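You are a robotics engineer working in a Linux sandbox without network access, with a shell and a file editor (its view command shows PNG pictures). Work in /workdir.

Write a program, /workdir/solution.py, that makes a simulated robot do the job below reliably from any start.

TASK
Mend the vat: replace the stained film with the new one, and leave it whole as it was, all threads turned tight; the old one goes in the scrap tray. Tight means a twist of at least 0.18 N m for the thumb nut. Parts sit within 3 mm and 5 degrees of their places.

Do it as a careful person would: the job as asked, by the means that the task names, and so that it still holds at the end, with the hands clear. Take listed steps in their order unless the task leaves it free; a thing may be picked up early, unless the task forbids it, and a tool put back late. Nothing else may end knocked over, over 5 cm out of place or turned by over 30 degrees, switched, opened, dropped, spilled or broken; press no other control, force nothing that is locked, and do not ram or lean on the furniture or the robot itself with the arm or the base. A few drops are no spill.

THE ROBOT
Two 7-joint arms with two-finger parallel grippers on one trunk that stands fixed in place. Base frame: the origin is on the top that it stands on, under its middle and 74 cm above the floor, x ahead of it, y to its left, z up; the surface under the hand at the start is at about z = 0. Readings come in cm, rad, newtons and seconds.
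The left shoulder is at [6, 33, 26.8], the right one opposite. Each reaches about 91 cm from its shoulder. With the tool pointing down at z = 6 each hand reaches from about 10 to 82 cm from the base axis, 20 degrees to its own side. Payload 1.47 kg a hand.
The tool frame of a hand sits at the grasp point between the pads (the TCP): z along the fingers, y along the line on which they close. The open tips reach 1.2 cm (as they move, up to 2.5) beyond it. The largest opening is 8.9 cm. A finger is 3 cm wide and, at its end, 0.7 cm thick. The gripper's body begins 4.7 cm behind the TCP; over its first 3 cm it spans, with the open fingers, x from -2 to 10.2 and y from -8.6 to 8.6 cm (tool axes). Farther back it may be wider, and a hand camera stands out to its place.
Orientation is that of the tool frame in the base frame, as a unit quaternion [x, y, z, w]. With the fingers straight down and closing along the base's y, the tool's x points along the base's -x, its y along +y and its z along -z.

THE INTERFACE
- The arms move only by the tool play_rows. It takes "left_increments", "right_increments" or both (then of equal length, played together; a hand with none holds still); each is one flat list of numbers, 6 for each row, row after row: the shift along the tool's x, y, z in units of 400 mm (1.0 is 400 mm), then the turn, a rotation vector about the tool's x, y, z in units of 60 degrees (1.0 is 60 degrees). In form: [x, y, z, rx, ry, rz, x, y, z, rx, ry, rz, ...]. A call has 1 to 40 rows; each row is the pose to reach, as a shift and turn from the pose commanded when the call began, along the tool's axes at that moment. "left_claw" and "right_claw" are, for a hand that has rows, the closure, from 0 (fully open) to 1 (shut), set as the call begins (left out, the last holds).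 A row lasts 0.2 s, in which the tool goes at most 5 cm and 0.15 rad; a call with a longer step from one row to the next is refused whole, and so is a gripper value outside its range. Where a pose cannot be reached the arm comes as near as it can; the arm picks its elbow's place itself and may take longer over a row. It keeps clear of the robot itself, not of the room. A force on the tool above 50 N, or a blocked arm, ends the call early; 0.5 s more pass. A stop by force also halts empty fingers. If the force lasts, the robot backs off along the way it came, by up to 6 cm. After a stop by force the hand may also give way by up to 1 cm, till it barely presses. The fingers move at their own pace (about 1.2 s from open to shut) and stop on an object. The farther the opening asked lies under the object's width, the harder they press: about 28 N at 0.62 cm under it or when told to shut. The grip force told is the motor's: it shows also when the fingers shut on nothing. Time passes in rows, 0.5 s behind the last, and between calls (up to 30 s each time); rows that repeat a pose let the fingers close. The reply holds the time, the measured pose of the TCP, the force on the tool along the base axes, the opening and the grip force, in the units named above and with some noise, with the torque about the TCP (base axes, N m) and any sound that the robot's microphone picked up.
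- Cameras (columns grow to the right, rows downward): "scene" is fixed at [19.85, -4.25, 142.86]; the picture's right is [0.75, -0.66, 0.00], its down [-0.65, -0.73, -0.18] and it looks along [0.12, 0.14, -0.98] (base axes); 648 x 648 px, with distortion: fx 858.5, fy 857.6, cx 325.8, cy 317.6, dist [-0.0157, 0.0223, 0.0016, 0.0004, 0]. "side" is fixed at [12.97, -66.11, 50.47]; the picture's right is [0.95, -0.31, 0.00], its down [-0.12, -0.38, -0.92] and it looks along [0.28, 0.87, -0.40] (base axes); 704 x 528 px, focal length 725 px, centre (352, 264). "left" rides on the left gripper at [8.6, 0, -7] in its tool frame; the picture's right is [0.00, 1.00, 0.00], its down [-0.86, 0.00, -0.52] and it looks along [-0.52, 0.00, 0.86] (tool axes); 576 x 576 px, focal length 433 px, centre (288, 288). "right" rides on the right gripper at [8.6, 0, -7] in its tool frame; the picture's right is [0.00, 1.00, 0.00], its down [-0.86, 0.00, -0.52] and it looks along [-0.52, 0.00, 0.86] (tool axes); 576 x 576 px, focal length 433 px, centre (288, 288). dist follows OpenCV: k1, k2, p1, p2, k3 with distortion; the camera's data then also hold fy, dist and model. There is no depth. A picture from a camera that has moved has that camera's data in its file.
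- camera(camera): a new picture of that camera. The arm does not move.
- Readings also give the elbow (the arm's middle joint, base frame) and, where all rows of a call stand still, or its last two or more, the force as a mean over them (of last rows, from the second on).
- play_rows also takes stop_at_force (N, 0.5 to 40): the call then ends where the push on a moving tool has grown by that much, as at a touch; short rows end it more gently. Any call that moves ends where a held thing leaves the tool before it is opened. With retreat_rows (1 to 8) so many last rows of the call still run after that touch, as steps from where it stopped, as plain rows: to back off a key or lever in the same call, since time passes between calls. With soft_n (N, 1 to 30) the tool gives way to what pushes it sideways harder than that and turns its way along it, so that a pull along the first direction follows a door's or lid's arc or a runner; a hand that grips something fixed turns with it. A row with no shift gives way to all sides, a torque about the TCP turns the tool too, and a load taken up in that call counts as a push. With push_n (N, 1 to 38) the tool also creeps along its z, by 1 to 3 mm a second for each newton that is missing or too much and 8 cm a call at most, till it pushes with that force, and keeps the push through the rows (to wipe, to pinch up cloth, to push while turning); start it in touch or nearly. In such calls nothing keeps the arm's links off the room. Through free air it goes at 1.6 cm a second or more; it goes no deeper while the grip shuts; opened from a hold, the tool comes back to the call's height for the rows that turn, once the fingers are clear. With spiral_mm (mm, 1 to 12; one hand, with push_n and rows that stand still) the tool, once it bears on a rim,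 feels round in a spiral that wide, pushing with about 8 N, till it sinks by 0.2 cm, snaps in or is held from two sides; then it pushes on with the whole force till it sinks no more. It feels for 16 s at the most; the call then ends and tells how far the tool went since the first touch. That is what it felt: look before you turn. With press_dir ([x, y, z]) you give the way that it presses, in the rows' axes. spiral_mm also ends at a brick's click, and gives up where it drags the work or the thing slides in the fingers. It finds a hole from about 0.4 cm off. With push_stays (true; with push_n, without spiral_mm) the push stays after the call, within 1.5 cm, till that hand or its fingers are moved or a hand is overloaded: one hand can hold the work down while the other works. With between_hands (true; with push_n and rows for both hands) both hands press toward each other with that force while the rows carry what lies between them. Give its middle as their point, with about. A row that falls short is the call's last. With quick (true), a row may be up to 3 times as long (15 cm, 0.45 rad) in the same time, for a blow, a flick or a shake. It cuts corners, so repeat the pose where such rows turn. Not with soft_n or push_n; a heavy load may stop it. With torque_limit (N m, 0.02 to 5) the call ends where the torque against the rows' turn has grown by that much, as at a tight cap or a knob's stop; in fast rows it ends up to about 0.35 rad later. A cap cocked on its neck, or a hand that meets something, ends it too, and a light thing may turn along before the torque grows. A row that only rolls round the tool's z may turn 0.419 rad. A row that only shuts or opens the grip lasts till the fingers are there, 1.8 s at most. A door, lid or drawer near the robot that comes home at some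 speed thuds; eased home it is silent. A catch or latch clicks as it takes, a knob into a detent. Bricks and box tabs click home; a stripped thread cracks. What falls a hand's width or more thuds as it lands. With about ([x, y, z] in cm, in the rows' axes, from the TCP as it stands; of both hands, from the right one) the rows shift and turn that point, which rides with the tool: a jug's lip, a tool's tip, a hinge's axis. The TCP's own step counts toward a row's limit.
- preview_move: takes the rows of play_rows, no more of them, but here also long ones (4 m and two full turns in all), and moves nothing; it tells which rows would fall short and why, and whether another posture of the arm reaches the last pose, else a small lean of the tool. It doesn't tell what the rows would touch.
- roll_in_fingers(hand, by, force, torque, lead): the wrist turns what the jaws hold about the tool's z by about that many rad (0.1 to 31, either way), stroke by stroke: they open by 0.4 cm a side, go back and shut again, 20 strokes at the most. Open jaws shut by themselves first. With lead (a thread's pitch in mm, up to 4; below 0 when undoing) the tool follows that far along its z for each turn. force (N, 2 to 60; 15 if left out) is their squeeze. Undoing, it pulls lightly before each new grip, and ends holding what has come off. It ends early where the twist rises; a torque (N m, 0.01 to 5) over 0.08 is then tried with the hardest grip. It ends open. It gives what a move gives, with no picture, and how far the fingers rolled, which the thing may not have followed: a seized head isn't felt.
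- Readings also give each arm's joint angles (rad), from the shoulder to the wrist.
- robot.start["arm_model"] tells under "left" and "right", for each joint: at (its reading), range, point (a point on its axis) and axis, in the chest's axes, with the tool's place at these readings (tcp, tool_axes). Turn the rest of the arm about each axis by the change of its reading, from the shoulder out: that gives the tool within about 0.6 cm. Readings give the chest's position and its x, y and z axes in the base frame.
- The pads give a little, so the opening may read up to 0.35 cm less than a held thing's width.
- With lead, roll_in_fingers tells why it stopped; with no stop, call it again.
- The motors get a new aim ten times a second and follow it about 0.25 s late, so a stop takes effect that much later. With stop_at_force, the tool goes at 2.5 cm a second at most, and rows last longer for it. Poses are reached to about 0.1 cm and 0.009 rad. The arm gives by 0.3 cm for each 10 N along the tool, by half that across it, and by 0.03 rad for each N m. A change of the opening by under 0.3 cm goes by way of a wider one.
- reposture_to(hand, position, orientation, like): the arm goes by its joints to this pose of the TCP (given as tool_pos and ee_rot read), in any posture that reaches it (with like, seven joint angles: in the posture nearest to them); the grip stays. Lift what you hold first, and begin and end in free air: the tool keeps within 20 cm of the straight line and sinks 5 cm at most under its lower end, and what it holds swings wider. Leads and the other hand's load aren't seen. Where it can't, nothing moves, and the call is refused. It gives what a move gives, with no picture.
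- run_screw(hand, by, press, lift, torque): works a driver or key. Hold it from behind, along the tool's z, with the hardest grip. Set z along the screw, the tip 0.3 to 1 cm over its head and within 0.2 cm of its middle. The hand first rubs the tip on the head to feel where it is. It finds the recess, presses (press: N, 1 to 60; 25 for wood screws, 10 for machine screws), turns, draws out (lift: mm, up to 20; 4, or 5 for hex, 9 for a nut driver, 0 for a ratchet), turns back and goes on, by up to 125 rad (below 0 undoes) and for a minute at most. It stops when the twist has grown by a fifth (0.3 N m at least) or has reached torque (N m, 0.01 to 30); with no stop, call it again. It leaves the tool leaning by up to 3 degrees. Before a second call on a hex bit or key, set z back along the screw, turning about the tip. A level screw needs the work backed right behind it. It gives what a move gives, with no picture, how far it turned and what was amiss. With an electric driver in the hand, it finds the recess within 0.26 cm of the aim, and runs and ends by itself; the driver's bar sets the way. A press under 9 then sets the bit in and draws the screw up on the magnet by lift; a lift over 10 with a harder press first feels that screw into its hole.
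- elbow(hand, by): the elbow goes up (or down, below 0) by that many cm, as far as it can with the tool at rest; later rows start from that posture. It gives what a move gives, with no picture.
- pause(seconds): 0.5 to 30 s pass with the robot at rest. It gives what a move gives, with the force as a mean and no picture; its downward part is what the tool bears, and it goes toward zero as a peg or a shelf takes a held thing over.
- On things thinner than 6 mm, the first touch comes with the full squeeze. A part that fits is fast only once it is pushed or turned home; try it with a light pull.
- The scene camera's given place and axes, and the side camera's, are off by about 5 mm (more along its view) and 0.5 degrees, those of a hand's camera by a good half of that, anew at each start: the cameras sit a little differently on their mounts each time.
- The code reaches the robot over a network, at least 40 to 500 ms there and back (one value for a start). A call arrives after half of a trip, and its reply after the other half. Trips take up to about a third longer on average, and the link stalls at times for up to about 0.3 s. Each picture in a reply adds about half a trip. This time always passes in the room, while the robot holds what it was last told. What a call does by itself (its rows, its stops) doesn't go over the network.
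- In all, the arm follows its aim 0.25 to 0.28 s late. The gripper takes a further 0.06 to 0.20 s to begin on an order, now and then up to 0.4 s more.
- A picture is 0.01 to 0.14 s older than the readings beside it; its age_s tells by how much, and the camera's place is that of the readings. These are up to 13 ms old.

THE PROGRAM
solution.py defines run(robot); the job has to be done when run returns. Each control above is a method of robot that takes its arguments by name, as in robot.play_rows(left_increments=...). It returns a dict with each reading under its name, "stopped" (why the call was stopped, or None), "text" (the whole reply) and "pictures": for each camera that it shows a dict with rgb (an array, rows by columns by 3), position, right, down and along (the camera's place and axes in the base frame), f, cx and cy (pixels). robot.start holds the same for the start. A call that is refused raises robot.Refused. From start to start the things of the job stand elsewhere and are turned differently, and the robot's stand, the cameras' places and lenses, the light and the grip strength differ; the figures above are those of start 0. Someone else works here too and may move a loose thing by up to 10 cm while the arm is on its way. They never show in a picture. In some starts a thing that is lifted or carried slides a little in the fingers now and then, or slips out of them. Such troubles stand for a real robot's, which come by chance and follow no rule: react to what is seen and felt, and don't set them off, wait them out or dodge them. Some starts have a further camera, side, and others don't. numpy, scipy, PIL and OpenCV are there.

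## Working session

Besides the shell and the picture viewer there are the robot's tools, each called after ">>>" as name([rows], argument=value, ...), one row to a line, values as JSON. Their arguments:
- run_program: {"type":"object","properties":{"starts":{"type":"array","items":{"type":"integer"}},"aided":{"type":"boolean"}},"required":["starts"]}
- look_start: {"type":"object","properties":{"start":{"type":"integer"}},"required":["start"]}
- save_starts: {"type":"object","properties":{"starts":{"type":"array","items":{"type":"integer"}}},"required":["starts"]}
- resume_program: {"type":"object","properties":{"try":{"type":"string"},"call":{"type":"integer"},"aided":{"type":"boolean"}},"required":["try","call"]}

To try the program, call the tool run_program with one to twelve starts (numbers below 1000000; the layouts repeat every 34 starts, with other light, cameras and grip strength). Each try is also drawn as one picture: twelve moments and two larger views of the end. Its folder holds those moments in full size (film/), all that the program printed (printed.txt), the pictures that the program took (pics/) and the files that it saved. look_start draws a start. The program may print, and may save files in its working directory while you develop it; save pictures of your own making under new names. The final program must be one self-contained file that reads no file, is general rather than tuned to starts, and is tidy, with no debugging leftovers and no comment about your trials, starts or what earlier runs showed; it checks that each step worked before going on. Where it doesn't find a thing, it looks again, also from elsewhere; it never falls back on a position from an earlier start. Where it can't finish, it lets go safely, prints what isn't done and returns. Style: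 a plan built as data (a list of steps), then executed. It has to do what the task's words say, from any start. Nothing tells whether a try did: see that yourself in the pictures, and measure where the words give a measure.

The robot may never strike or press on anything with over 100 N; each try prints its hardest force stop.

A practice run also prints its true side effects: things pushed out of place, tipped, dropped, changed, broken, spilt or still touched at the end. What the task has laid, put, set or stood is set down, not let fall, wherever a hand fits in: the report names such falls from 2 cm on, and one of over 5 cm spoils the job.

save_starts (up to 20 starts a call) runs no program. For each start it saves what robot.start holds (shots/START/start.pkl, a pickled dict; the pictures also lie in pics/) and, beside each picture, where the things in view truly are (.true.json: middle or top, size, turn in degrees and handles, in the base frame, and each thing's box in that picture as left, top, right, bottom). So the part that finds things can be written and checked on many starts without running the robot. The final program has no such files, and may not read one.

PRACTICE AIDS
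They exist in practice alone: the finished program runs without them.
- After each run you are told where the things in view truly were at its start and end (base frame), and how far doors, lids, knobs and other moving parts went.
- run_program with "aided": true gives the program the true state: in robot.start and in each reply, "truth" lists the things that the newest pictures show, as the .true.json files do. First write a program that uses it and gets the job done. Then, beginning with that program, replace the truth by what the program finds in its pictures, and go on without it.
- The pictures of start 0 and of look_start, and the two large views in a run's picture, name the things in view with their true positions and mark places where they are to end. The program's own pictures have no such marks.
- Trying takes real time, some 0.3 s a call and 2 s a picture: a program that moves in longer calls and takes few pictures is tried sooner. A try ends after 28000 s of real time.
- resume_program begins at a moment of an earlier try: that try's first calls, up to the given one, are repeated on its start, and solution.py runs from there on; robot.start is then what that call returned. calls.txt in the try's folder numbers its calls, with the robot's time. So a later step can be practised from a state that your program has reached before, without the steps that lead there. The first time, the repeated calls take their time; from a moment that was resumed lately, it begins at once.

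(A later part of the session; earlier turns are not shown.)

```bash
cd /workdir && cat src/e_motion.py
```

```text
# ---------------------------------------------------------------- moving

SIDES = ("right", "left")
ROW_SHIFT, ROW_TURN, ROW_ROLL, ROWS_PER_CALL = 4.0, 0.13, 0.41, 23
ROW_UNITS = np.array([40, 40, 40, np.pi / 3, np.pi / 3, np.pi / 3])
WIDEST, WRIST_RANGE, FARTHEST = 8.9, 2.5, 68.0
PLAIN_POSTURE = (-0.3, 0.0, 2.1, 0.0, 1.35, 0.0)
CAMERA_PLACE, CAMERA_SLANT = np.array([8.6, 0, -7.0]), 0.545

# Upright parts of the robot as rounded boxes: x, y, half length, half width, rounding, top.
TRUNK = [(0, 0, 0, 0, 5.1, 8.0), (-2, 0, 9.1, 1.9, 1.0, 11.2), (-5, 0, 5, 0, 1.8, 99)]
OWN_SHOULDER_RADIUS, OTHER_SHOULDER_RADIUS = 6.5, 11.0


class Trouble(Exception):
    """A move or a step has not worked out."""


def side_of(tool):
    """The bearing from the tool's axis toward the hand camera."""
    return bearing(tool[:3, 1]) + np.pi / 2


def pitch_of(tool):
    """How far the tool leans from pointing down, counted the way that raises the hand camera."""
    return float(np.arctan2(tool[2, 0], -tool[2, 2]))


def straight(A, B, stride=ROW_SHIFT):
    """Poses one row apart that lead from A to B."""
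    step = step_between(A, B)
    count = int(np.ceil(max(np.linalg.norm(step[:3]) / stride, np.linalg.norm(step[3:]) / ROW_TURN, 1e-6)))
    return [nudged(A, step * i / count) for i in range(1, count + 1)]


def nearest_reach(tool):
    """The least distance from its shoulder at which a hand can point down at this height."""
    return float(np.interp(tool[2, 3], [2, 4, 8, 12], [21.3, 20.6, 19.1, 17.0]))


def rows_for(origin, poses):
    """The poses as increments from the origin; the turns run on beyond half a circle."""
    rows, last = [], np.zeros(3)
    for T in poses:
        step = inverse(origin) @ T
        turn = turn_of(step)
        other_way = turn * (1 - 2 * np.pi / max(np.linalg.norm(turn), 1e-9))
        last = min(turn, other_way, key=lambda option: np.linalg.norm(option - last))
        rows += (np.concatenate([step[:3, 3], last]) / ROW_UNITS).tolist()
    return rows


def viewpoint(target, side, distance, pitch):
    """The tool pose at which the hand camera looks at the target from this bearing and distance."""
    tool = pointing_down((0, 0, 0), side, pitch)
    along = np.array([-np.sin(CAMERA_SLANT), 0, np.cos(CAMERA_SLANT)])
    return shifted(tool, np.asarray(target, float) - apply(tool, CAMERA_PLACE + distance * along))


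class Hand:
    """One arm with its gripper and camera. `readings` is shared by the hands and holds the newest reply."""

    def __init__(self, robot, readings, name):
        self.robot, self.readings, self.name = robot, readings, name
        models = robot.start["arm_model"]
        shoulders = {side: np.add(models[side]["point"][0], readings["chest position"])[:2] for side in SIDES}
        self.base = np.array([*shoulders[name], 0])
        self.uprights = np.array(TRUNK + [(x, y, 0, 0, OWN_SHOULDER_RADIUS if side == name else OTHER_SHOULDER_RADIUS, 99)
                                          for side, (x, y) in shoulders.items()])
        self.swing = np.sign(models[name]["axis"][0][2])
        self.sense = -np.sign(np.dot(models[name]["axis"][6], models[name]["tool_axes"][2]))
        self.mount = None
        self.load = None
        self.grip = None
        self.failures = []

    def reading(self, key):
        return self.readings[f"{self.name}_{key}"]

    @property
    def pose(self):
        return pose(self.reading("tool_pos"), Rotation.from_quat(self.reading("ee_rot")).as_rotvec())

    @property
    def opening(self):
        return self.reading("opening")

    @property
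    def twist(self):
        """The torque with which the hand turns clockwise, as seen from above."""
        return self.reading("torque")[2]

    @property
    def last_joint(self):
        """The last joint's angle, counted the way that bearings grow."""
        return self.sense * self.reading("joint angles")[6]

    @property
    def tangled(self):
        """Whether the upper arm or the forearm has rolled over."""
        return np.abs(self.reading("joint angles"))[[2, 4]].max() > 2.0

    def empty(self):
        """Whether the fingers have shut farther than their load would let them."""
        return self.opening < held_width(self.load) - 0.45

    def distance(self, tool):
        return float(np.linalg.norm((tool[:3, 3] - self.base)[:2]))

    def wrist(self, tool, near=0.0):
        """How far the camera is turned from pointing away from the shoulder, which the last joint follows."""
        return near + wrap(side_of(tool) - bearing(tool[:3, 3] - self.base) - near)

    def hull(self, opening=None):
        """Points on the outside of the hand and of what it holds, in the tool frame."""
        points = hand_hull(self.opening if opening is None else opening)
        return points if self.load is None else np.vstack([points, apply(self.grip, SHAPES[self.load].hull)])

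    def gap(self, points):
        """The least distance from each set of points to the robot's upright parts."""
        x, y, hx, hy, rounding, top = self.uprights.T
        px, py, pz = np.moveaxis(points[..., None], -2, 0)
        beside = np.hypot(np.maximum(np.abs(px - x) - hx, 0), np.maximum(np.abs(py - y) - hy, 0))
        return np.maximum(beside - rounding, pz - top).min(axis=(-1, -2))

    def in_reach(self, poses):
        """The share of the way through these poses that the arm can go, by the robot's own preview."""
        poses = poses[::-(1 + len(poses) // 30)][::-1]
        try:
            reply = self.robot.preview_move(**{f"{self.name}_increments": rows_for(self.pose, poses)})
        except self.robot.Refused:
            return 0.0
        short = re.search(r"short: row (\d+)", reply["text"])
        note("preview", reply["text"][:300]) if short else None
        return (int(short.group(1)) - 1) / len(poses) if short else 1.0

    def call(self, control, **arguments):
        """Runs a control of the robot and returns why it stopped, or None."""
        try:
            self.readings.update(getattr(self.robot, control)(**arguments))
        except self.robot.Refused as refusal:
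            raise Trouble(f"{control} was refused: {refusal}") from refusal
        return self.readings["stopped"]

    def rows(self, increments, opening=None, **options):
        if opening is not None:
            options[f"{self.name}_claw"] = float(np.clip(1 - opening / WIDEST, 0, 1))
        return self.call("play_rows", **{f"{self.name}_increments": increments}, **options)

    def play(self, poses, opening=None, **options):
        """Plays the poses as rows and returns why they were stopped, or None."""
        origin = self.pose
        for first in range(0, len(poses), ROWS_PER_CALL):
            part = poses[first:first + ROWS_PER_CALL]
            stopped = self.rows(rows_for(origin, part), opening, **options)
            if stopped:
                return stopped
            origin = part[-1]
        return None

    def follow(self, poses, opening=None):
        """Goes through the poses in free air and makes sure that the hand arrives."""
        stopped = self.play(poses + poses[-1:], opening)
        miss = step_between(self.pose, poses[-1])
        if stopped or np.linalg.norm(miss[:3]) > 1.0 or np.linalg.norm(miss[3:]) > 0.06:
            raise Trouble(f"the {self.name} hand did not arrive: {stopped or 'it fell short'}")

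    def move(self, goal, stride=ROW_SHIFT, opening=None):
        self.follow(straight(self.pose, goal, stride), opening)

    def untangle(self):
        """Lifts the hand and brings the arm back to its plain posture, with the elbow up."""
        self.play(straight(self.pose, at_height(self.pose, max(self.pose[2, 3], 28))))
        away = np.clip(bearing(self.pose[:3, 3] - self.base), -1, 1)
        goal = pointing_down(self.base + 38 * heading(away) + 30 * UP, away)
        self.call("reposture_to", hand=self.name, position=goal[:3, 3].tolist(),
                  orientation=Rotation.from_matrix(goal[:3, :3]).as_quat().tolist(),
                  like=[float(self.swing * away), *PLAIN_POSTURE])

    def settle(self, goal, tolerance=0.04, lever=8.0):
        """Repeats small moves until points within `lever` of the tool are this near to their places."""
        for _ in range(6):
            self.move(goal, stride=1.5)
            miss = step_between(self.pose, goal)
            if max(np.linalg.norm(miss[:2]), abs(miss[2]) / 2, lever * abs(miss[5])) < tolerance:
                return

    def feel(self, goal, force, stride=0.15):
        """Goes slowly toward the goal and tells whether the hand met something on the way."""
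        return self.play(straight(self.pose, goal, stride), stop_at_force=force) is not None

    def jiggle(self, centre, radius):
        """Presses lightly along the tool while the hand circles round a pose and sways about the upright."""
        phases = np.linspace(0, np.pi, ROWS_PER_CALL)[1:]
        steps = [radius * np.sqrt(abs(np.sin(a))) * np.array([*heading(6 * a), 0, 0, 0.05 * np.sin(4 * a)]) for a in phases]
        self.play([nudged(at_height(centre, self.pose[2, 3]), step) for step in steps], push_n=2)

    def set_opening(self, opening):
        self.rows([0.0] * 6, opening)

    def roll(self, angle, opening, pitch=0.0, **options):
        """Sets the fingers, then turns about the tool's axis, clockwise if positive, following a thread."""
        count = int(abs(angle) / ROW_ROLL) + 1
        last = np.array([0, 0, pitch * angle / (2 * np.pi), 0, 0, angle]) / ROW_UNITS
        shares = [0, 0, *np.linspace(0, 1, count + 1)]
        return self.rows([float(value) for share in shares for value in share * last], opening, **options)

    def look(self):
        picture = self.robot.camera(camera=self.name)["pictures"][self.name]
        veils = [(self.pose @ self.grip, MEMBRANE[None])] if self.load == "new film" else []
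        return View(picture, self.mount, self.pose, self.opening, veils)
```

```bash
cd /workdir && cat src/f_planning.py
```

```text
# ---------------------------------------------------------------- choosing grips, places and ways

NUT_OPENING, WRIST_LENGTH, LEANS = 4.0, 28.0, (-0.62, 0.88)
SIDE_MARGIN, TOP_MARGIN, CARRY_HEIGHT, EMPTY_HEIGHT = 1.5, 1.2, 4.0, 9.0
STOPOVERS = [(x, y, share) for x in (22, 30, 38) for y in range(-40, 41, 10) for share in (0, 0.5, 1)]


def open_width(name):
    return held_width(name) + 1.4


def grasps(name):
    """Tool poses in the thing's frame: on a nut's knob, or on a long bar with an ear in the camera's view."""
    width = held_width(name)
    if name in NUTS:
        tips = [(0, 0, KNOB_FOOT - 0.1)]
    else:
        z = max(SHAPES[name].top - 2.2, 0.27 if "film" in name else 0.2)
        offsets = (1.8, 3.2, 4.4) if name == "new film" else (1.8, 0.0)
        tips = [(x, side * (WINDOW[1] + width / 2), z) for x in offsets for side in (1, -1)]
    return [T @ pointing_down(np.add(tip, tip_reach(width) * UP), 0)
            for T in like_poses(name, np.eye(4)) for tip in tips]


def righting_grasps(T):
    """Tool poses in the frame of a fallen nut: across its knob, leaning along the nut by various angles."""
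    rest = nut_rest(tilt_of(T))
    knob, reach = apply(rest, KNOB_MIDDLE * UP), tip_reach(2 * KNOB_RADIUS)
    depths = {pitch: min(0.9, (knob[2] - 0.25 - 1.25 * abs(np.sin(pitch))) / np.cos(pitch))
              for pitch in (-0.52, -0.26, 0.0, 0.26, 0.52, 0.79)}
    return [inverse(rest) @ backed(pointing_down(knob, side, pitch), reach - depth)
            for side in (0, np.pi) for pitch, depth in depths.items() if depth > -0.1]


def rights_at_once(grasp):
    """Whether the hand can stand a nut upright with this grasp."""
    return LEANS[0] < pitch_of(grasp) < LEANS[1] and grasp[2, 2] < 0


def overlap(heights, points):
    """How far each set of points reaches down into what stands on the table."""
    return (on_floor(heights, points) - points[..., 2]).max(axis=-1)


def likeness(A, B):
    """How alike two tool poses are, from 0 to 1, whatever their distance along the tool."""
    across = np.linalg.norm((inverse(A) @ B)[:2, 3])
    return np.exp(-(across / 3) ** 2) * (0.25 + 0.75 * np.exp(-(wrap(side_of(A) - side_of(B)) / 0.6) ** 2))


def strain(hand, tool, hull, heights):
    """How awkward a pose is for the hand; infinite where it will not do."""
    distance, wrist = hand.distance(tool), abs(hand.wrist(tool))
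    if not nearest_reach(tool) <= distance <= FARTHEST or wrist > WRIST_RANGE:
        return np.inf
    folded = tool[2, 3] < 10 and hand.distance(backed(tool, WRIST_LENGTH + 9)) < 17.5
    along_forearm = tool[:3, 2] @ heading(bearing(tool[:3, 3] - hand.base)) > 0.1 + 0.025 * tool[2, 3]
    if folded or along_forearm or not LEANS[0] < pitch_of(tool) < LEANS[1]:
        return np.inf
    points = apply(tool, hull)
    gap = hand.gap(points)
    if gap < 0.5:
        return np.inf
    near, far = sorted([distance, hand.distance(backed(tool, WRIST_LENGTH))])
    approach = np.arange(0, 9, 1.5) if tool[2, 2] > -0.98 else np.zeros(1)
    swept = points - approach[:, None, None] * tool[:3, 2]
    excess = np.array([24 - near, far - 55, wrist - 1.8, 2.5 - gap, overlap(heights, swept).max()])
    return np.maximum(excess, 0) @ (2, 1, 8, 8, 60) + 100 * sum(likeness(tool, T) for T in hand.failures)


def free_sweep(hand, position, heights):
    """The widest range of wrist angles through which the hand can turn at this position."""
    angles = np.arange(-2.9, 2.91, 0.05)
    hull = hand_hull(NUT_OPENING)
    points = np.array([apply(pointing_down(position, bearing(position - hand.base) + a), hull) for a in angles])
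    labels, count = ndimage.label((hand.gap(points) > 0.8) & (overlap(heights, points) < 0))
    runs = [angles[labels == label] for label in range(1, count + 1)]
    widest = max(runs, key=len, default=np.zeros(1))
    return widest[0], widest[-1]


def free_spots(room, name, near, booked):
    """Places on the bare table for the thing, those close to `near` and snug among the others first."""
    shape, margin = SHAPES[name], 2.8 if name in NUTS else 2.0
    spare = room.spare_room(booked, without=[name])
    middles = grid((10, -60), (50, 60), 1.0).reshape(-1, 3)
    middles = middles[on_floor(spare, middles) > shape.half[1] + margin]
    outline = np.vstack([rectangle(*(shape.half * k), 0, 0)[::3, :3] for k in (0.5, 1)])
    ranked = []
    for yaw in [0.0] if name in NUTS else np.radians(np.arange(0, 180, 10)):
        clear = on_floor(spare, middles[:, None] + apply(flat(0, 0, 0, yaw), outline))
        cost = np.linalg.norm(middles - near, axis=1) + 3 * clear.mean(axis=1) - 6 * np.minimum(clear.min(axis=1), 3.5)
        ranked += [(cost[i], *middles[i], yaw) for i in np.flatnonzero(clear.min(axis=1) >= margin)]
    given = np.zeros((0, 3))
    for _, x, y, z, yaw in sorted(ranked):
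        if not np.any((np.hypot(*(given[:, :2] - (x, y)).T) < 3) & (np.abs(wrap(given[:, 2] - yaw, np.pi)) < 0.4)):
            given = np.vstack([given, (x, y, yaw)])
            yield flat(x, y, z, yaw)


def trace(hand, goal, stopover):
    """Poses from the hand's own to the goal, by way of a stopover (x, y, share of the turn) if one is given."""
    start = hand.pose
    turn = (hand.wrist(goal) - hand.wrist(start, hand.last_joint)
            + wrap(bearing(goal[:3, 3] - hand.base) - bearing(start[:3, 3] - hand.base)))
    first, last = [inverse(pointing_down(T[:3, 3], side_of(T))) @ T for T in (start, goal)]
    lean = step_between(first, last)
    marks = [np.array([*start[:3, 3], 0]), np.array([*goal[:3, 3], 1])]
    if stopover:
        marks.insert(1, np.array([*stopover[:2], (start[2, 3] + goal[2, 3]) / 2, stopover[2]]))
    samples = marks[:1]
    for a, b in zip(marks, marks[1:]):
        swing = (b[3] - a[3]) * np.hypot(turn, np.linalg.norm(lean))
        count = int(max(np.linalg.norm((b - a)[:3]) / ROW_SHIFT * 1.15, swing / ROW_TURN * 1.02)) + 1
        samples += list(np.linspace(a, b, count + 1)[1:])
    return [pointing_down(at[:3], side_of(start) + at[3] * turn) @ nudged(first, at[3] * lean) for at in samples]


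def clear_way(hand, poses, hull, heights):
    """The poses raised above everything in the way, a load no higher than need be, and the cost of that way."""
    z = np.array([T[2, 3] for T in poses])
    need = z + overlap(heights, np.array([apply(T, hull) for T in poses]))
    if hand.load:
        need[[0, -1]] = np.maximum(need, z)[[0, -1]]
    apart = np.abs(np.subtract.outer(*[np.arange(len(z))] * 2))
    safe = (need - 1.5 * np.maximum(apart - 1, 0)).max(axis=1)
    safe = safe if hand.load else np.maximum(safe, z)
    poses = [at_height(T, height) for T, height in zip(poses, safe)]
    gaps = hand.gap(np.array([apply(T, hull) for T in poses]))
    distances = np.array([hand.distance(T) for T in poses])
    wrists = np.unwrap([hand.wrist(T, hand.last_joint) for T in poses])
    faults = np.maximum(0, [min(2.5, gaps[0], gaps[-1]) - 0.2 - gaps.min(),
                            min(21, distances[0], distances[-1]) - 0.5 - distances.min(),
                            5 * (np.abs(wrists).max() - max(WRIST_RANGE, abs(wrists[0])) - 0.1),
                            0.2 * (safe.max() - max(z.max(), 14) - 3)])
    if gaps.min() < min(0.3, gaps[0] - 0.1, gaps[-1] - 0.1):
        faults[0] = np.inf
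    return poses, faults.sum()


def travel(hand, room, goal, opening=None):
    """Takes the hand and its load to the goal, clear of the things and of the robot itself."""
    if hand.tangled and not hand.load:
        hand.untangle()
    opening = None if hand.load else opening
    hull = hand.hull(max(hand.opening, opening or 0))
    heights = np.maximum(room.heights(SIDE_MARGIN) + TOP_MARGIN, CARRY_HEIGHT if hand.load else EMPTY_HEIGHT)

    def ways():
        direct = clear_way(hand, trace(hand, goal, None), hull, heights)
        if direct[1] == 0:
            yield direct[0]
        detours = [clear_way(hand, trace(hand, goal, stopover), hull, heights) for stopover in STOPOVERS]
        ranked = sorted(detours + [direct] if direct[1] > 0 else detours, key=lambda way: len(way[0]) + 20 * way[1])
        yield from [way for way, fault in ranked[:9:3] if fault < np.inf]

    for way in ways():
        marks = [hand.pose, *way[int(way[0][2, 3] < hand.pose[2, 3] + 0.3):], goal]
        poses = [T for a, b in zip(marks, marks[1:]) for T in straight(a, b)]
        if hand.in_reach(poses) == 1:
            return hand.follow(poses, opening)
    hand.failures.append(goal)
    raise Trouble(f"there is no clear way for the {hand.name} hand")


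def crowding(hands, T):
    """By how much the nuts of a vat at this pose are too near to the robot for a hand to turn them."""
    nuts = apply(T, [SEATS[name] for name in NUTS])[:, :2]
    limits = [(hand.base[:2], 20.0) for hand in hands] + [(np.zeros(2), 14.5)]
    return max(limit - np.linalg.norm(nuts - centre, axis=1).min() for centre, limit in limits)


def roomy_places(hands, room):
    """Poses that the vat can be moved to and worked on at, the best first."""
    start, spare = room.poses["foot"], room.spare_room({}, without=room.pile)
    outline = SHAPES["foot"].hull
    ranked = []
    for x, y, turn in itertools.product(range(-8, 15), range(-14, 15), np.radians(range(-45, 46, 15))):
        step = np.array([x, y, 0, 0, 0, turn])
        goal = nudged(start, step)
        crowded = crowding(hands, goal)
        clear = on_floor(spare, apply(goal, outline)).min() if crowded < -0.5 else 0
        if clear >= 1.5:
            on_way = on_floor(spare, np.vstack([apply(nudged(start, k * step), outline) for k in (0.25, 0.5, 0.75)]))
            cost = np.hypot(x, y) + 10 * abs(turn) + 3 * max(crowded + 3, 0) + 3 * max(3.5 - clear, 0)
            ranked.append((cost + 200 * np.mean(on_way < 0.6), goal))
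    return [goal for _, goal in sorted(ranked, key=lambda place: place[0])]
```

```bash
cd /workdir && head -c 28000 src/g_job.py
```

```text
# ---------------------------------------------------------------- the job

SURE, LIKELY, PLAUSIBLE = 0.75, 0.5, 0.33
SURVEY = (("right", -34), ("left", 34), ("left", 11), ("right", -11))
WIDER_SURVEY = (("right", -50), ("left", 50))
ROUGH = np.array([3, 3, 0.3, 1e-4, 1e-4, 0.3])
CALIBRATION = ((-2.1, 27, 0.2), (-1.05, 22, 0.55), (0.0, 34, 0.3), (1.05, 27, 0.0), (2.1, 25, 0.3))
HELD_FRAME = np.array([0.5, 0.03, 0.3, 0.02, 0.1, 0.005])
HELD_NUT = np.array([0.12, 0.03, 0.3, 0.003, 0.02, 1e-4])
ON_STUD = np.array([0.005, 0.005, 0.5, 1e-4, 1e-4, 1e-4])
LOOK_HEIGHT = 9.0
THREAD_TURNS, FREE_TWIST, AMPLE_TWIST, STEADY_TWIST = 6.0, 0.15, 0.30, 0.23
SLIPS = sorted(itertools.product(np.linspace(-1.5, 1.5, 11), np.linspace(-0.18, 0.18, 13)),
               key=lambda slip: abs(slip[0]) + 5 * abs(slip[1]))
JIGGLES = (0.12, 0.15, 0.15, 0.2, 0.2, 0.25, 0.15, 0.15)


def lies_at(T, seat):
    """Whether both holes of a frame at this pose are in their places on the seat."""
    holes = [(STUD_X, 0, 0), (-STUD_X, 0, 0)]
    return any(np.linalg.norm(apply(like, holes) - apply(seat, holes), axis=1).max() < 0.35 for like in (T, T @ HALF_TURN))


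def lies_in_tray(T, tray):
    """Whether a film at this pose lies flat on the tray's floor."""
    points = apply(inverse(tray) @ T, SHAPES["stained film"].hull)
    return np.all(np.abs(points) < (*TRAY_HALF, TRAY_FLOOR + LAYER + 0.6))


def shows_tight(twists):
    """Whether the last strokes met well over the 0.18 N m asked for: two by a wide margin, or six by a smaller."""
    return sum(twists[-2:]) >= 2 * AMPLE_TWIST or sum(twists[-6:]) >= 6 * STEADY_TWIST


def note(*words):
    pass


class Job:
    def __init__(self, robot):
        readings = dict(robot.start)
        self.hands = {name: Hand(robot, readings, name) for name in SIDES}
        self.room = Room()
        self.active = self.hands[SIDES[0]]
        self.home = None
        self.booked = {}
        self.doubted = []
        self.dropped = set()
        self.crooked = set()
        self.threaded = {}

    # ---- looking

    def survey_view(self, name, y):
        hand = self.hands[name]
        self.switch_to(hand)
        travel(hand, self.room, viewpoint((26, y, 0), 0, 48, 0.1), opening=0.5)
        return hand.look()

    def survey(self):
        """Finds the vat, the new film and the tray, and maps the bare table."""
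        views = [self.survey_view(*stance) for stance in SURVEY]
        for unit in ("foot", "new film", "tray"):
            if not self.spot(views, unit):
                views += [self.survey_view(*stance) for stance in WIDER_SURVEY]
                if not self.spot(views, unit):
                    raise Trouble(f"the {unit} is nowhere to be seen")
        self.room.read_floor(views)
        self.home = self.room.poses["foot"]

    def spot(self, views, unit):
        """Looks for a thing all over these pictures, taken from afar."""
        room, shape = self.room, self.room.shape(unit)
        fit = search(views, shape, [0], room.solids(without=room.members(unit)), ROUGH, lambda T: not room.twin_at(unit, T))
        note("spot", unit, fit)
        if fit is None or merit(fit, shape) < LIKELY:
            return False
        room.note(unit, raised(fit.pose, -lowest(unit, fit.pose)) if fallen(fit.pose) else at_height(fit.pose, 0))
        return True

    def switch_to(self, hand):
        """Puts the other hand out of the way."""
        if hand is not self.active:
            self.rest(self.active)
        self.active = hand

    def rest(self, hand):
        side = np.sign(hand.base[1])
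        travel(hand, self.room, pointing_down((22, 52 * side, 30), side))

    def engage(self, hand):
        self.switch_to(hand)
        if hand.mount is None:
            self.calibrate(hand)

    def calibrate(self, hand):
        """Finds how the hand's camera sits on its mount by looking at the vat from several sides."""
        room, views, poses = self.room, [], []
        shape, solids = room.shape("foot"), room.solids(without=room.pile)
        hull, heights = hand_hull(NUT_OPENING), room.heights(SIDE_MARGIN)
        for wrist, distance, pitch in CALIBRATION[::1 if hand.last_joint < 0 else -1]:
            middle = apply(room.poses["foot"], (0, 0, 2))
            away = bearing(middle - hand.base)
            stances = [viewpoint(middle, away + wrist * k, distance + more, lean)
                       for k in (1, 0.85, 0.7) for more in (0, 5) for lean in (pitch, 0.55, 0.2, 0.0)]
            costs = [strain(hand, T, hull, heights) + i for i, T in enumerate(stances)]
            if min(costs) == np.inf:
                continue
            travel(hand, room, stances[np.argmin(costs)], opening=NUT_OPENING)
            view = hand.look()
            fit = search([view], shape, [0], solids, ROUGH)
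            note("calibrate", fit)
            if fit is None or merit(fit, shape) < PLAUSIBLE:
                continue
            if poses and np.linalg.norm(fit.pose[:2, 3] - poses[-1][:2, 3]) > 2:
                views, poses = [], []
            room.note("foot", at_height(fit.pose, 0))
            views.append(view)
            poses.append(at_height(room.poses["foot"], fit.pose[2, 3]))
        if len(views) < 3:
            self.doubted.append("foot")
            raise Trouble("the vat did not show from enough sides")
        mount, T = fit_mount(views, shape, poses)
        matches = [judge([view], shape, T, solids).matched for view in views]
        note("mount", hand.name, mount[:3, 3], turn_of(mount), T, matches)
        if min(matches) < 0.6:
            raise Trouble("the views of the vat do not agree")
        hand.mount = mount
        room.note("foot", at_height(levelled(T), 0))

    def hiding(self, hand, unit):
        """All that may hide a thing from the hand's camera."""
        solids = self.room.solids(without=self.room.members(unit))
        return solids + ([(hand.pose @ hand.grip, SHAPES[hand.load].boxes)] if hand.load else [])

    def search_near(self, view, unit, solids):
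        """The best fit of a thing that may have been pushed, dropped or tipped over near its last place."""
        room, known = self.room, self.room.poses[unit]

        def allowed(T):
            if np.linalg.norm((T - known)[:2, 3]) > (25 if unit in self.dropped else 15):
                return False
            if unit not in NUTS:
                return unit in self.dropped or abs(wrap(yaw_of(T) - yaw_of(known), np.pi)) < 0.9
            return not room.twin_at(unit, T) and abs(lowest(unit, T) - room.floor_under(T)) < 0.07

        if unit in NUTS:
            heights = {0, *(round(room.floor_under(floor), 1) for floor, _ in room.floors())}
            return search([view], room.shape(unit), heights, solids, LYING, allowed)
        spread, heights = (LOOSE, [0, 2, 4]) if unit in self.dropped else (LYING, [known[2, 3]])
        return search([view], room.shape(unit), heights, solids, spread, allowed)

    def sight(self, hand, view, unit):
        """Brings the pose of a thing up to date from a picture and tells whether it showed."""
        shape, solids = self.room.shape(unit), self.hiding(hand, unit)
        spread = LOOSE if unit in self.dropped and unit not in NUTS else LYING
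        fit = fit_shape([view], shape, self.room.poses[unit], solids, spread)
        shown = merit(fit, shape) > PLAUSIBLE and fit.matched > 0.55
        note("sight", unit, fit)
        if merit(fit, shape) < SURE or unit in NUTS:
            other = self.search_near(view, unit, solids)
            note("  search", other)
            if other and merit(other, shape) > LIKELY and rank(other, shape) > shown * rank(fit, shape) + 0.05:
                fit, shown = other, True
        if shown:
            self.room.note(unit, fit.pose)
        return shown

    def confirm(self, hand, unit, view=None):
        """Makes sure that a thing is where it was last seen, give or take a little."""
        before = self.room.poses[unit]
        if not self.sight(hand, view or hand.look(), unit):
            self.doubted.append(unit)
            raise Trouble(f"the {unit} is not where it was")
        step = step_between(before, self.room.poses[unit])
        if np.linalg.norm(step[:3]) > 2 or (np.linalg.norm(step[3:]) > 0.25 if unit in NUTS else abs(step[5]) > 0.1):
            self.doubted.append(unit)
            raise Trouble(f"the {unit} has moved")

    def find(self, unit):
        """Looks for a thing from above, first near its last place and then all over the table."""
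        room, hands, loaded = self.room, self.usable_hands(), self.active.load is not None
        place, heights = at_height(room.poses[unit], 0)[:3, 3], room.heights(SIDE_MARGIN)
        for distance, wrists in ((36, (0, 0.6, -0.6)), (40, (1.5, 2.0)), (40, (-1.5, -2.0))):
            stances = [(hand, viewpoint(place, bearing(place - hand.base) + wrist, distance - 8 * loaded, pitch))
                       for hand in hands for wrist in wrists for pitch in ((0.0,) if loaded else (0.45, 0.25, 0.05))]
            costs = [strain(hand, T, hand.hull(WIDEST), heights) + self.effort(hand) for hand, T in stances]
            if min(costs) < np.inf:
                hand, tool = stances[np.argmin(costs)]
                self.switch_to(hand)
                travel(hand, room, tool, opening=WIDEST)
                if self.sight(hand, hand.look(), unit):
                    return
        for stance in () if loaded else SURVEY + WIDER_SURVEY:
            if self.spot([self.survey_view(*stance)], unit):
                return
        raise Trouble(f"the {unit} is nowhere to be seen")

    def check_load(self, hand):
        """Looks at how the thing lies in the fingers, and returns the picture."""
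        name, shape = hand.load, SHAPES[hand.load]
        if hand.empty():
            raise Trouble(f"the {name} has left the fingers")
        view, tool = hand.look(), hand.pose
        spread, way = (HELD_NUT, tool[2, :3]) if name in NUTS else (HELD_FRAME, heading(0))
        pads = pose((0, 0, tip_reach(hand.opening) - 0.3))
        guesses = (tool @ pads @ pose(slide * way, (0, pitch, 0)) @ inverse(pads) @ hand.grip for slide, pitch in SLIPS)
        fit = best_fit([view], shape, guesses, (), spread, tool[:3, :3])
        note("held", name, fit, step_between(hand.grip, inverse(tool) @ fit.pose))
        if merit(fit, shape) < PLAUSIBLE:
            raise Trouble(f"the {name} does not lie in the fingers as it should")
        hand.grip = inverse(tool) @ fit.pose
        return view

    # ---- choosing

    def usable_hands(self):
        """The hands that may go to work: only the one that holds something, if there is such a one."""
        return [self.active] if self.active.load else list(self.hands.values())

    def effort(self, hand):
        """The cost of bringing this hand to work."""
        return 15 * (hand is not self.active) + 25 * (hand.mount is None)

    def best_target(self, hand, name, grip, targets, heights):
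        """The least strain at which the hand can put the thing down with this grip, and the target for it."""
        hull = hand_hull(open_width(name))
        tools = [target @ inverse(grip) for target in targets]
        costs = [strain(hand, tool, hull, heights) + abs(hand.wrist(tool)) for tool in tools]
        return min(zip(costs, targets), key=lambda pair: pair[0], default=(np.inf, None))

    def grasp_chooser(self, name, T=None):
        """A function that gives the cost, the hand and the grasp that suit both the thing's pose and a target."""
        room, hull = self.room, hand_hull(open_width(name))
        heights = room.heights(0.4, without=room.members(room.unit(name)))
        at_targets = room.heights(0.4, without=[*room.pile, name])
        options = []
        if self.active.load == name:
            options.append((0, self.active, inverse(self.active.grip)))
        else:
            T = room.pose(name) if T is None else T
            for hand, grasp in itertools.product(self.hands.values(), righting_grasps(T) if fallen(T) else grasps(name)):
                cost = strain(hand, T @ grasp, hull, heights) + abs(hand.wrist(T @ grasp)) + self.effort(hand)
                cost += 8 * abs(pitch_of(T @ grasp)) if name in NUTS else 3 * abs(abs(grasp[0, 3]) - 1.8)
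                options.append((cost, hand, grasp))
        options.sort(key=lambda option: option[0])

        def choose(targets):
            best = (np.inf, None, None)
            for cost, hand, grasp in options:
                if cost < best[0]:
                    cost += self.best_target(hand, name, inverse(grasp), targets, at_targets)[0]
                    best = min(best, (cost, hand, grasp), key=lambda option: option[0])
            return best

        return choose

    def book(self, names, booked):
        """Places on the table for all these things, or None if there is no room for them."""
        if not names:
            return booked
        name, room = names[0], self.room
        near = (self.active.pose if self.active.load == name else room.pose(name))[:3, 3]
        spots = list(itertools.islice(free_spots(room, name, near, booked), 30))
        choose = self.grasp_chooser(name)
        costs = [choose(like_poses(name, spot)[::4 if name in NUTS else 1])[0] + 0.5 * i for i, spot in enumerate(spots)]
        for i in np.argsort(costs)[:1 if name in NUTS else 3]:
            rest = self.book(names[1:], {**booked, name: spots[i]}) if costs[i] < np.inf else None
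            if rest:
                return rest
        return None

    def parking_place(self, name):
        """The place booked for the thing; all places are booked anew if it is no longer free."""
        spot = self.booked.get(name)
        if spot is not None:
            spare = self.room.spare_room({}, without=[name])
            if on_floor(spare, apply(spot, SHAPES[name].hull)).min() > 1.5:
                return spot
        waiting = [other for other in ("wall", "seal", *NUTS) if other in self.room.pile and other != name]
        order = sorted([name, *waiting], key=lambda other: other in NUTS)
        self.booked = self.book(order, {}) or self.book([name], {}) or {}
        note("booked", self.booked)
        if name not in self.booked:
            raise Trouble(f"there is no room on the table for the {name}")
        return self.booked[name]

    # ---- handling

    def descend(self, hand, goal):
        if hand.feel(goal, 4.0, stride=0.5):
            hand.failures.append(goal)
            self.doubted += [unit for unit, T in self.room.poses.items() if np.linalg.norm((T - goal)[:2, 3]) < 30]
            raise Trouble(f"the {hand.name} hand met something on its way down")

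    def reach_for(self, hand, name, grasp):
        """Puts the open fingers round the thing, after a look at it from above."""
        self.engage(hand)
        room = self.room
        travel(hand, room, backed(room.pose(name) @ grasp, LOOK_HEIGHT), opening=open_width(name))
        self.confirm(hand, room.unit(name))
        tool = room.pose(name) @ grasp
        if hand.in_reach(straight(hand.pose, tool)) < 1:
            hand.failures.append(tool)
            raise Trouble(f"the {name} is out of the {hand.name} hand's reach")
        hand.move(backed(tool, LOOK_HEIGHT - 3))
        self.descend(hand, raised(tool, 0.25))
        hand.settle(tool, 0.07)

    def take_hold(self, name, targets):
        """Grips the thing so that it can be taken to one of the targets, and returns the hand."""
        cost, hand, grasp = self.grasp_chooser(name)(targets)
        if cost == np.inf:
            raise Trouble(f"no hand can take the {name} to its place")
        self.reach_for(hand, name, grasp)
        hand.set_opening(max(0.0, held_width(name) - 1.0))
        if abs(hand.opening - held_width(name)) > 0.4:
            self.doubted.append(self.room.unit(name))
            raise Trouble(f"the fingers did not close on the {name}")
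        hand.grip = inverse(grasp) if name in NUTS else inverse(hand.pose) @ self.room.pose(name)
        return hand

    def lift(self, hand, name):
        """Lifts the gripped thing; if it is on the studs, it goes straight along them."""
        room, start, resting = self.room, hand.pose, hand.pose @ hand.grip
        hand.load = name
        on_studs = np.linalg.norm((resting - room.seat(name))[:2, 3]) < 0.8
        if on_studs and tilt_of(resting) > 0.03:
            hand.move(levelled(resting) @ inverse(hand.grip), stride=0.2)
        points = apply(resting, SHAPES[name].hull)
        top = STUD_TOP if on_studs else on_floor(room.heights(0.3, without=[name]), points).max()
        rise = top + TOP_MARGIN + 0.4 - points[:, 2].min()
        if hand.feel(raised(hand.pose, rise), 9.0, stride=0.5) and not hand.empty():
            hand.move(start, stride=0.5)
            hand.load = None
            raise Trouble(f"the {name} does not come free")
        room.take(name)
        self.dropped.discard(name)
        view = self.check_load(hand)
        if on_studs:
            self.confirm(hand, "foot", view)

    def fetch(self, name, targets):
        """Picks the thing up, unless it is held already; returns the hand and the target that suits its grip."""
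        hand = self.active
        if hand.load is None:
            if name in NUTS and name in self.room.pile:
                hand = self.unscrew(name)
            else:
                hand = self.take_hold(name, targets)
                self.lift(hand, name)
        heights = self.room.heights(0.4, without=self.room.pile)
        cost, target = self.best_target(hand, name, hand.grip, targets, heights)
        if cost == np.inf:
            raise Trouble(f"the {hand.name} hand cannot take the {name} to its place")
        return hand, target

    def bring_within_reach(self, name, targets):
        """Lays a loose thing nearer to its targets if no one grip will take it there."""
        if name in self.room.poses and self.grasp_chooser(name)(targets)[0] == np.inf:
            spots = itertools.islice(free_spots(self.room, name, targets[0][:3, 3], {}), 12)
            self.transfer(name, [like for spot in spots for like in like_poses(name, spot)])

    def carry(self, hand, target, height):
        """Brings the load over the target, to this height, and returns a picture from there."""
        travel(hand, self.room, at_height(target, height) @ inverse(hand.grip))
        return self.check_load(hand)

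    def let_go(self, hand, name):
        hand.set_opening(open_width(name))
        hand.load = None
        hand.move(backed(hand.pose, LOOK_HEIGHT))

    def set_down(self, hand, target):
        """Lowers the load, which hangs over the target, until it touches, and lets go."""
        name, tool = hand.load, target @ inverse(hand.grip)
        self.descend(hand, raised(tool, 0.7))
        if not hand.feel(raised(tool, -0.8), 2.0, stride=0.12) or hand.empty():
            raise Trouble(f"the {name} met nothing to stand on")
        self.room.poses[name] = target
        self.let_go(hand, name)
        self.confirm(hand, name)

    def transfer(self, name, targets):
        """Takes the thing to the one of these poses on the table that suits the hand best."""
        hand, target = self.fetch(name, targets)
        self.carry(hand, target, CARRY_HEIGHT + target[2, 3])
        self.set_down(hand, target)

    def open_spots(self, name, near, turner):
        """Places on the table for a fallen nut, well within reach of the hand that turns it."""
        booked = {other: spot for other, spot in self.booked.items() if other in self.room.pile}
        spots = (spot for spot in free_spots(self.room, name, near, booked)
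                 if turner.distance(spot) < 60 and min(hand.distance(spot) for hand in self.hands.values()) > 25)
        return list(itertools.islice(spots, 16))[::2]

    def stand_up(self, name):
        """Gets a fallen nut upright on the bare table, by way of lying in the open if one grip will not do."""
        room = self.room
        steep = [grasp for grasp in righting_grasps(ON_SIDE) if rights_at_once(grasp)]
        for _ in range(4):
            hand = self.active
            if hand.load == name:
                T, askew = hand.pose @ hand.grip, abs(hand.grip[2, 0]) > 0.3 or hand.grip[2, 2] > 0
            else:
                T, askew = room.pose(name), fallen(room.pose(name))
            if not askew:
                return
            turner, _ = self.best_sweep(name)
            places = [like for spot in self.open_spots(name, T[:3, 3], turner) for like in like_poses(name, spot)]
            hull, heights = hand_hull(NUT_OPENING), room.heights(0.4, without=[name])
            handy = [place for place in places
                     if any(strain(turner, place @ ON_SIDE @ grasp, hull, heights) < 5 for grasp in steep)]
            ways = [places] + [[place @ rest for place in handy] for rest in (ON_SIDE, TIPPING, ON_HEAD)]
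            if hand.load is None and on_head(T):
                room.poses[name] = min(like_poses(name, T), key=lambda like: self.grasp_chooser(name, like)(ways[2])[0])
            choose = self.grasp_chooser(name)
            costs = [choose(targets)[0] + detour for targets, detour in zip(ways, (0, 40, 80, 200))]
            note("stand up", T, costs, len(places), len(handy))
            if min(costs) == np.inf:
                raise Trouble(f"no hand can stand the {name} up")
            self.transfer(name, ways[np.argmin(costs)])
        raise Trouble(f"the {name} does not stay upright")

    def uncover(self, name):
        """Puts aside any nut that lies on a loose frame or leans over it."""
        room = self.room
        for nut in NUTS:
            if name in room.poses and nut in room.poses:
                covered = footprint(room.poses[name], SHAPES[name].bounds(0), 0.3)
                if on_floor(covered, apply(room.poses[nut], SHAPES[nut].hull)).any():
                    self.dropped.add(nut)
                    self.put_aside(nut)

    def move_vat(self, goal):
        """Takes the whole vat by its wall and moves it just above the table."""
        room = self.room
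        hand = self.take_hold("wall", [goal @ pose(SEATS["wall"])])
        grip = inverse(hand.pose) @ room.poses["foot"]
        tool = goal @ inverse(grip)
        if hand.in_reach(straight(hand.pose, tool)) < 1:
            hand.failures.append(hand.pose)
            raise Trouble(f"the {hand.name} hand cannot move the vat that far")
        stopped = hand.play(straight(hand.pose, raised(hand.pose, 1.0), 0.25))
        stopped = stopped or hand.feel(raised(tool, 1.0), 15.0, stride=0.5)
        if not stopped:
            hand.settle(raised(tool, 0.7), 0.1)
        hand.move(at_height(hand.pose, tool[2, 3]), stride=0.2)
        room.note("foot", at_height(levelled(hand.pose @ grip), 0))
        self.let_go(hand, "wall")
        self.confirm(hand, "foot")
        if stopped:
            self.doubted += list(room.poses)
            raise Trouble("the vat did not get to its place")

    def aim_at_seat(self, hand, view, target):
        """The seat nearest to the target, from the foot's own edges in the picture."""
        room = self.room
        offset = inverse(room.poses["foot"]) @ target
        self.confirm(hand, "foot", view)
        solids = self.hiding(hand, "foot") + [(room.seat(part), SHAPES[part].boxes) for part in room.pile[1:]]
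        fit = fit_shape([view], SHAPES["foot"], room.poses["foot"], solids, reaches=(3, 2, 2, 2))
        note("foot alone", fit, step_between(room.poses["foot"], fit.pose))
        if fit.matched > 0.5 and fit.seen > 60:
            room.note("foot", fit.pose)
        return room.poses["foot"] @ offset

    def slip_over_studs(self, hand, target):
        """Works the load down the studs, past their ends and shoulders, until it bears at the target."""
        name = hand.load
        target = self.aim_at_seat(hand, self.carry(hand, target, STUD_TOP + 1.6), target)
        tool = target @ inverse(hand.grip)
        hand.settle(raised(tool, STUD_TOP + 0.35 - target[2, 3]), 0.05, lever=0 if name in NUTS else 10)
        for radius in JIGGLES:
            hand.feel(raised(tool, -0.5), 2.5, stride=0.12)
            before = hand.pose[2, 3]
            hand.jiggle(tool, radius)
            note("insert", before - tool[2, 3], step_between(tool, hand.pose))
            if hand.empty():
                raise Trouble(f"the {name} has left the fingers")
            if hand.pose[2, 3] < tool[2, 3] + 0.4 and hand.pose[2, 3] > before - 0.2:
                return
        raise Trouble(f"the {name} sticks on the studs")

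    def check_seated(self, hand, name):
        """Makes sure that the topmost frame lies flat on the pile and does not hang on a stud."""
        room, view = self.room, hand.look()
        self.confirm(hand, "foot", view)
        seat, lifts = room.seat(name), (0, 0.3, 0.6, 1.0, 1.5, 2.0, 2.4)
        guesses = [seat @ pose((0, 0, lift * (1 - abs(end) / 2)), (0, end * lift / (2 * STUD_X), 0))
                   for lift in lifts for end in (0, 1, -1)]
        fit = best_fit([view], SHAPES[name], guesses, room.solids(without=room.pile), LOOSE)
        note("seated", fit, step_between(seat, fit.pose))
        if not lies_at(fit.pose, seat):
            room.take(name)
            room.poses[name] = fit.pose
            self.dropped.add(name)
            raise Trouble(f"the {name} does not lie flat on the pile")

    # ---- nuts

    def best_sweep(self, name):
        """The hand that can turn the nut with the fewest strokes, and the ends of its wrist's sweep."""
        room = self.room
        position = apply(room.seat(name), grasps(name)[0][:3, 3])
        heights, options = room.heights(0.8, without=room.pile), []
        for hand in self.usable_hands():
            low, high = free_sweep(hand, position, heights)
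            tool = pointing_down(position, bearing(position - hand.base) + (low + high) / 2)
            cost = strain(hand, tool, hand_hull(NUT_OPENING), heights) + self.effort(hand)
            options.append((cost + 100 / (high - low + 1e-3) if high - low > 0.6 else np.inf, hand, (low, high)))
        cost, hand, sweep = min(options, key=lambda option: option[0])
        note("sweep", name, cost, hand.name, sweep)
        if cost == np.inf:
            raise Trouble(f"no hand can turn the {name}")
        return hand, sweep

    def nut_poses(self, hand, name, sweep):
        """The nut in its seat, turned to several angles that a hand with this sweep can grasp it at."""
        seat = self.room.seat(name)[:3, 3]
        wrists = np.linspace(max(sweep[0] + 0.1, -2.0), min(sweep[1] - 0.1, 2.0), 7)
        return [flat(*seat, bearing(seat - hand.base) + wrist) for wrist in wrists]

    def reach_for_nut(self, name):
        """Puts the fingers round a nut on its stud; returns the hand and its sweep."""
        room, grasp = self.room, grasps(name)[0]
        hand, sweep = self.best_sweep(name)
        self.engage(hand)
        heights = room.heights(0.4, without=room.pile)
        _, nut = self.best_target(hand, name, inverse(grasp), self.nut_poses(hand, name, sweep), heights)
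        self.reach_for(hand, name, inverse(room.seat(name)) @ nut @ grasp)
        return hand, sweep

    def turn_left(self, hand, sweep, way):
        """How far the hand can still turn clockwise (way 1) or back (way -1)."""
        wrist = hand.wrist(hand.pose, hand.last_joint)
        return max(0.0, min(way * (wrist - sweep[way < 0]), 2.9 + way * hand.last_joint))

    def free_turn(self, hand, angle):
        """As much of this turn about the tool's axis as the arm can make."""
        share = hand.in_reach([hand.pose @ flat(0, 0, 0, a) for a in np.linspace(0, angle, 16)[1:]])
        return angle if share == 1 else angle * max(share - 0.05, 0)

    def stroke(self, hand, sweep, way, most=np.inf, **options):
        """Turns the nut as far as the wrist allows, after winding back with open fingers if that gains much.
        Returns the 
```

```bash
cd /workdir && tail -c +28001 src/g_job.py
```

```text
angle and whether the stroke was stopped."""
        back = self.turn_left(hand, sweep, -way)
        if self.turn_left(hand, sweep, way) < min(back, most):
            if hand.roll(self.free_turn(hand, -way * back), NUT_OPENING):
                raise Trouble("the hand was stopped while it turned back")
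        angle, before = min(most, self.turn_left(hand, sweep, way)), hand.wrist(hand.pose, hand.last_joint)
        stopped = hand.roll(self.free_turn(hand, way * max(angle, 0.05)), 2 * KNOB_RADIUS - 0.9, THREAD_PITCH, **options)
        if abs(hand.opening - 2 * KNOB_RADIUS) > 0.4:
            raise Trouble("the fingers are not on the nut")
        return way * (before - hand.wrist(hand.pose, hand.last_joint)), stopped

    def unscrew(self, name):
        """Turns the nut off its stud and lifts it; returns the hand that holds it."""
        hand, sweep = self.reach_for_nut(name)
        turned, needed = 0.0, 2 * np.pi * (THREAD_TURNS + 0.4)
        for _ in range(100):
            angle, stopped = self.stroke(hand, sweep, -1, most=needed - turned + 0.3)
            turned += angle
            if stopped or turned > 2 * np.pi * (THREAD_TURNS + 4):
                break
            if turned >= needed:
                start = hand.pose
                if not hand.feel(raised(start, 0.5), 3.0, stride=0.1):
                    hand.grip = inverse(grasps(name)[0])
                    self.lift(hand, name)
                    return hand
                hand.move(start)
                needed += 2 * np.pi * 0.7
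        raise Trouble(f"the {name} does not come off its stud")

    def run_down(self, hand, name, sweep):
        """Turns the nut along the free part of its thread."""
        stops = 0
        while (left := 2 * np.pi * THREAD_TURNS - self.threaded[name]) > 0.1 and stops < 3:
            angle, stopped = self.stroke(hand, sweep, 1, most=left, torque_limit=FREE_TWIST)
            self.threaded[name] += max(angle, 0.05)
            stops += stopped is not None

    def check_home(self, hand, name):
        """Makes sure that the nut has gone all the way down to the wall's ear."""
        room, view = self.room, hand.look()
        self.confirm(hand, "foot", view)
        seat = room.seat(name)
        guesses = [raised(seat, lift) for lift in (0, 0.3, 0.6)]
        fit = best_fit([view], SHAPES[name], guesses, room.solids(without=[name]), ON_STUD)
        note("home", fit, step_between(seat, fit.pose))
        if fit.pose[2, 3] > seat[2, 3] + 0.35:
            self.crooked.add(name)
            raise Trouble(f"the {name} has jammed on its thread")

    # ---- the steps of the plan

    def make_room(self):
        """Moves the vat out if it stands too near the robot for its nuts to be turned."""
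        room, hands = self.room, self.hands.values()
        if crowding(hands, room.poses["foot"]) <= 0:
            return
        choose = self.grasp_chooser("wall")
        for goal in roomy_places(hands, room)[:40]:
            if choose([goal @ pose(SEATS["wall"])])[0] < np.inf:
                note("move to", goal)
                return self.move_vat(goal)

    def put_back(self):
        """Moves the vat to where it stood."""
        for _ in range(2):
            step = step_between(self.room.poses["foot"], self.home)
            if np.linalg.norm(step[:2]) > 0.3 or abs(step[5]) > 0.03:
                self.move_vat(self.home)

    def put_aside(self, name):
        """Sets the part down on a bare place of the table."""
        if name in NUTS:
            self.stand_up(name)
        if name not in self.room.poses or name in self.dropped:
            self.transfer(name, like_poses(name, self.parking_place(name)))

    def scrap(self, name):
        """Lays the part in the tray."""
        room = self.room
        if name in room.poses and lies_in_tray(room.poses[name], room.poses["tray"]):
            return
        targets = [T for y in (1, -1) for T in like_poses(name, room.poses["tray"] @ pose((0, y, TRAY_FLOOR)))]
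        self.bring_within_reach(name, targets)
        hand, target = self.fetch(name, targets)
        offset = inverse(room.poses["tray"]) @ target
        self.confirm(hand, "tray", self.carry(hand, target, CARRY_HEIGHT + 0.5))
        self.set_down(hand, room.poses["tray"] @ offset)
        if not lies_in_tray(room.poses[name], room.poses["tray"]):
            raise Trouble(f"the {name} does not lie in the tray")

    def stack(self, name):
        """Puts the frame over the studs, onto the pile."""
        room = self.room
        if name not in room.pile:
            self.uncover(name)
            targets = like_poses(name, room.seat(name))[:2 if "film" in name else 1]
            self.bring_within_reach(name, targets)
            hand, target = self.fetch(name, targets)
            self.slip_over_studs(hand, target)
            room.add_to_pile(name)
            self.let_go(hand, name)
            self.check_seated(hand, name)

    def screw_on(self, name):
        """Puts the nut on its stud, unless it is there, and runs it down to the wall's ear."""
        room = self.room
        if name in room.pile and name not in self.crooked:
            hand, sweep = self.reach_for_nut(name)
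        else:
            self.stand_up(name)
            self.bring_within_reach(name, like_poses(name, room.seat(name)))
            hand, sweep = self.best_sweep(name)
            self.engage(hand)
            holder, target = self.fetch(name, self.nut_poses(hand, name, sweep))
            if holder is not hand:
                raise Trouble(f"the {name} is in the hand that turns it less well")
            self.crooked.discard(name)
            self.slip_over_studs(hand, at_height(target, THREAD_TOP))
            room.add_to_pile(name)
            hand.load, self.threaded[name] = None, 0.0
        self.run_down(hand, name, sweep)
        self.let_go(hand, name)
        self.check_home(hand, name)

    def tighten(self, name):
        """Turns the nut in short strokes until it is tight."""
        hand, sweep = self.reach_for_nut(name)
        twists = [0.0]
        while len(twists) < 50 and not shows_tight(twists):
            self.stroke(hand, sweep, 1, most=0.1 if twists[-1] > FREE_TWIST else 0.2)
            twists.append(hand.twist)
        note("twists", twists)
        self.let_go(hand, name)
        self.confirm(hand, "foot")
        if not shows_tight(twists):
            raise Trouble(f"the {name} does not get tight")

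    def stand_clear(self):
        self.rest(self.active)

    # ---- when a step fails

    def give_up(self):
        """Sets down whatever is held and takes the hand away, as far as that can be done."""
        for action in (self.recover, self.unload, self.lower_load, self.recover, self.stand_clear):
            try:
                action()
            except Trouble as trouble:
                print(f"letting go: {trouble}")

    def unload(self):
        """Sets the load on the table, from where it can be taken with a new grip."""
        if self.active.load:
            self.put_aside(self.active.load)

    def lower_load(self):
        """Lowers the load where it is until it bears, and lets go."""
        hand = self.active
        if hand.load:
            hand.feel(at_height(hand.pose, 2), 3.0, stride=0.3)
            self.let_go(hand, hand.load)

    def recover(self):
        """Gets the hand into free air after a step has failed, and finds what is in doubt."""
        hand, room = self.active, self.room
        if hand.load and hand.empty():
            room.take(hand.load)
            room.poses[hand.load] = at_height(levelled(hand.pose @ hand.grip), 0)
            self.doubted[:0] = [hand.load, "foot", *NUTS]
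            self.dropped.add(hand.load)
            hand.load = None
        if hand.load is None:
            hand.set_opening(min(max(hand.opening + 1.3, 2.3), WIDEST))
        hand.feel(at_height(hand.pose, max(hand.pose[2, 3], 12)), 15.0, stride=0.5)
        if hand.tangled:
            hand.untangle()
        while self.doubted:
            unit = self.doubted[0]
            if unit in room.poses:
                self.find(unit)
            self.doubted = [other for other in self.doubted if other != unit]
        for name in self.dropped - set(NUTS):
            if lies_at(room.poses[name], room.seat(name)):
                room.add_to_pile(name)
                self.dropped.remove(name)


PLAN = [
    ("look over the table", Job.survey, ()),
    ("make room round the vat", Job.make_room, ()),
    ("take off the first nut", Job.put_aside, ("first nut",)),
    ("take off the second nut", Job.put_aside, ("second nut",)),
    ("take off the wall", Job.put_aside, ("wall",)),
    ("take off the seal", Job.put_aside, ("seal",)),
    ("look at the scrap tray", Job.find, ("tray",)),
    ("lay the stained film in the scrap tray", Job.scrap, ("stained film",)),
    ("put on the new film", Job.stack, ("new film",)),
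    ("put on the seal", Job.stack, ("seal",)),
    ("put on the wall", Job.stack, ("wall",)),
    ("screw on the first nut", Job.screw_on, ("first nut",)),
    ("screw on the second nut", Job.screw_on, ("second nut",)),
    ("tighten the second nut", Job.tighten, ("second nut",)),
    ("tighten the first nut", Job.tighten, ("first nut",)),
    ("put the vat back in its place", Job.put_back, ()),
    ("look at the stained film again", Job.find, ("stained film",)),
    ("see that the stained film is in the tray", Job.scrap, ("stained film",)),
    ("look over the mended vat", Job.find, ("foot",)),
    ("take the hands away", Job.stand_clear, ()),
]
ATTEMPTS, NEW_GRIP_AT = 8, (2, 5)


def carry_out(job, title, step, arguments):
    """Tries a step of the plan several times, and tells whether it worked."""
    note("STEP", title)
    for attempt in range(ATTEMPTS):
        try:
            if attempt:
                job.recover()
            if attempt in NEW_GRIP_AT or job.active.load not in arguments:
                job.unload()
            step(job, *arguments)
            return True
        except Trouble as trouble:
            print(f"{title}: {trouble}")
            note("TROUBLE", trouble)
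    return False


def run(robot):
    job, steps = Job(robot), list(PLAN)
    try:
        while steps and carry_out(job, *steps[0]):
            steps.pop(0)
    except Exception as error:
        print(f"{steps[0][0]}: {error!r}")
        note("CRASH", __import__("traceback").format_exc())
    if steps:
        job.give_up()
        print("Not done: " + "; ".join(title for title, _, _ in steps))
    else:
        print("The vat is mended.")
```

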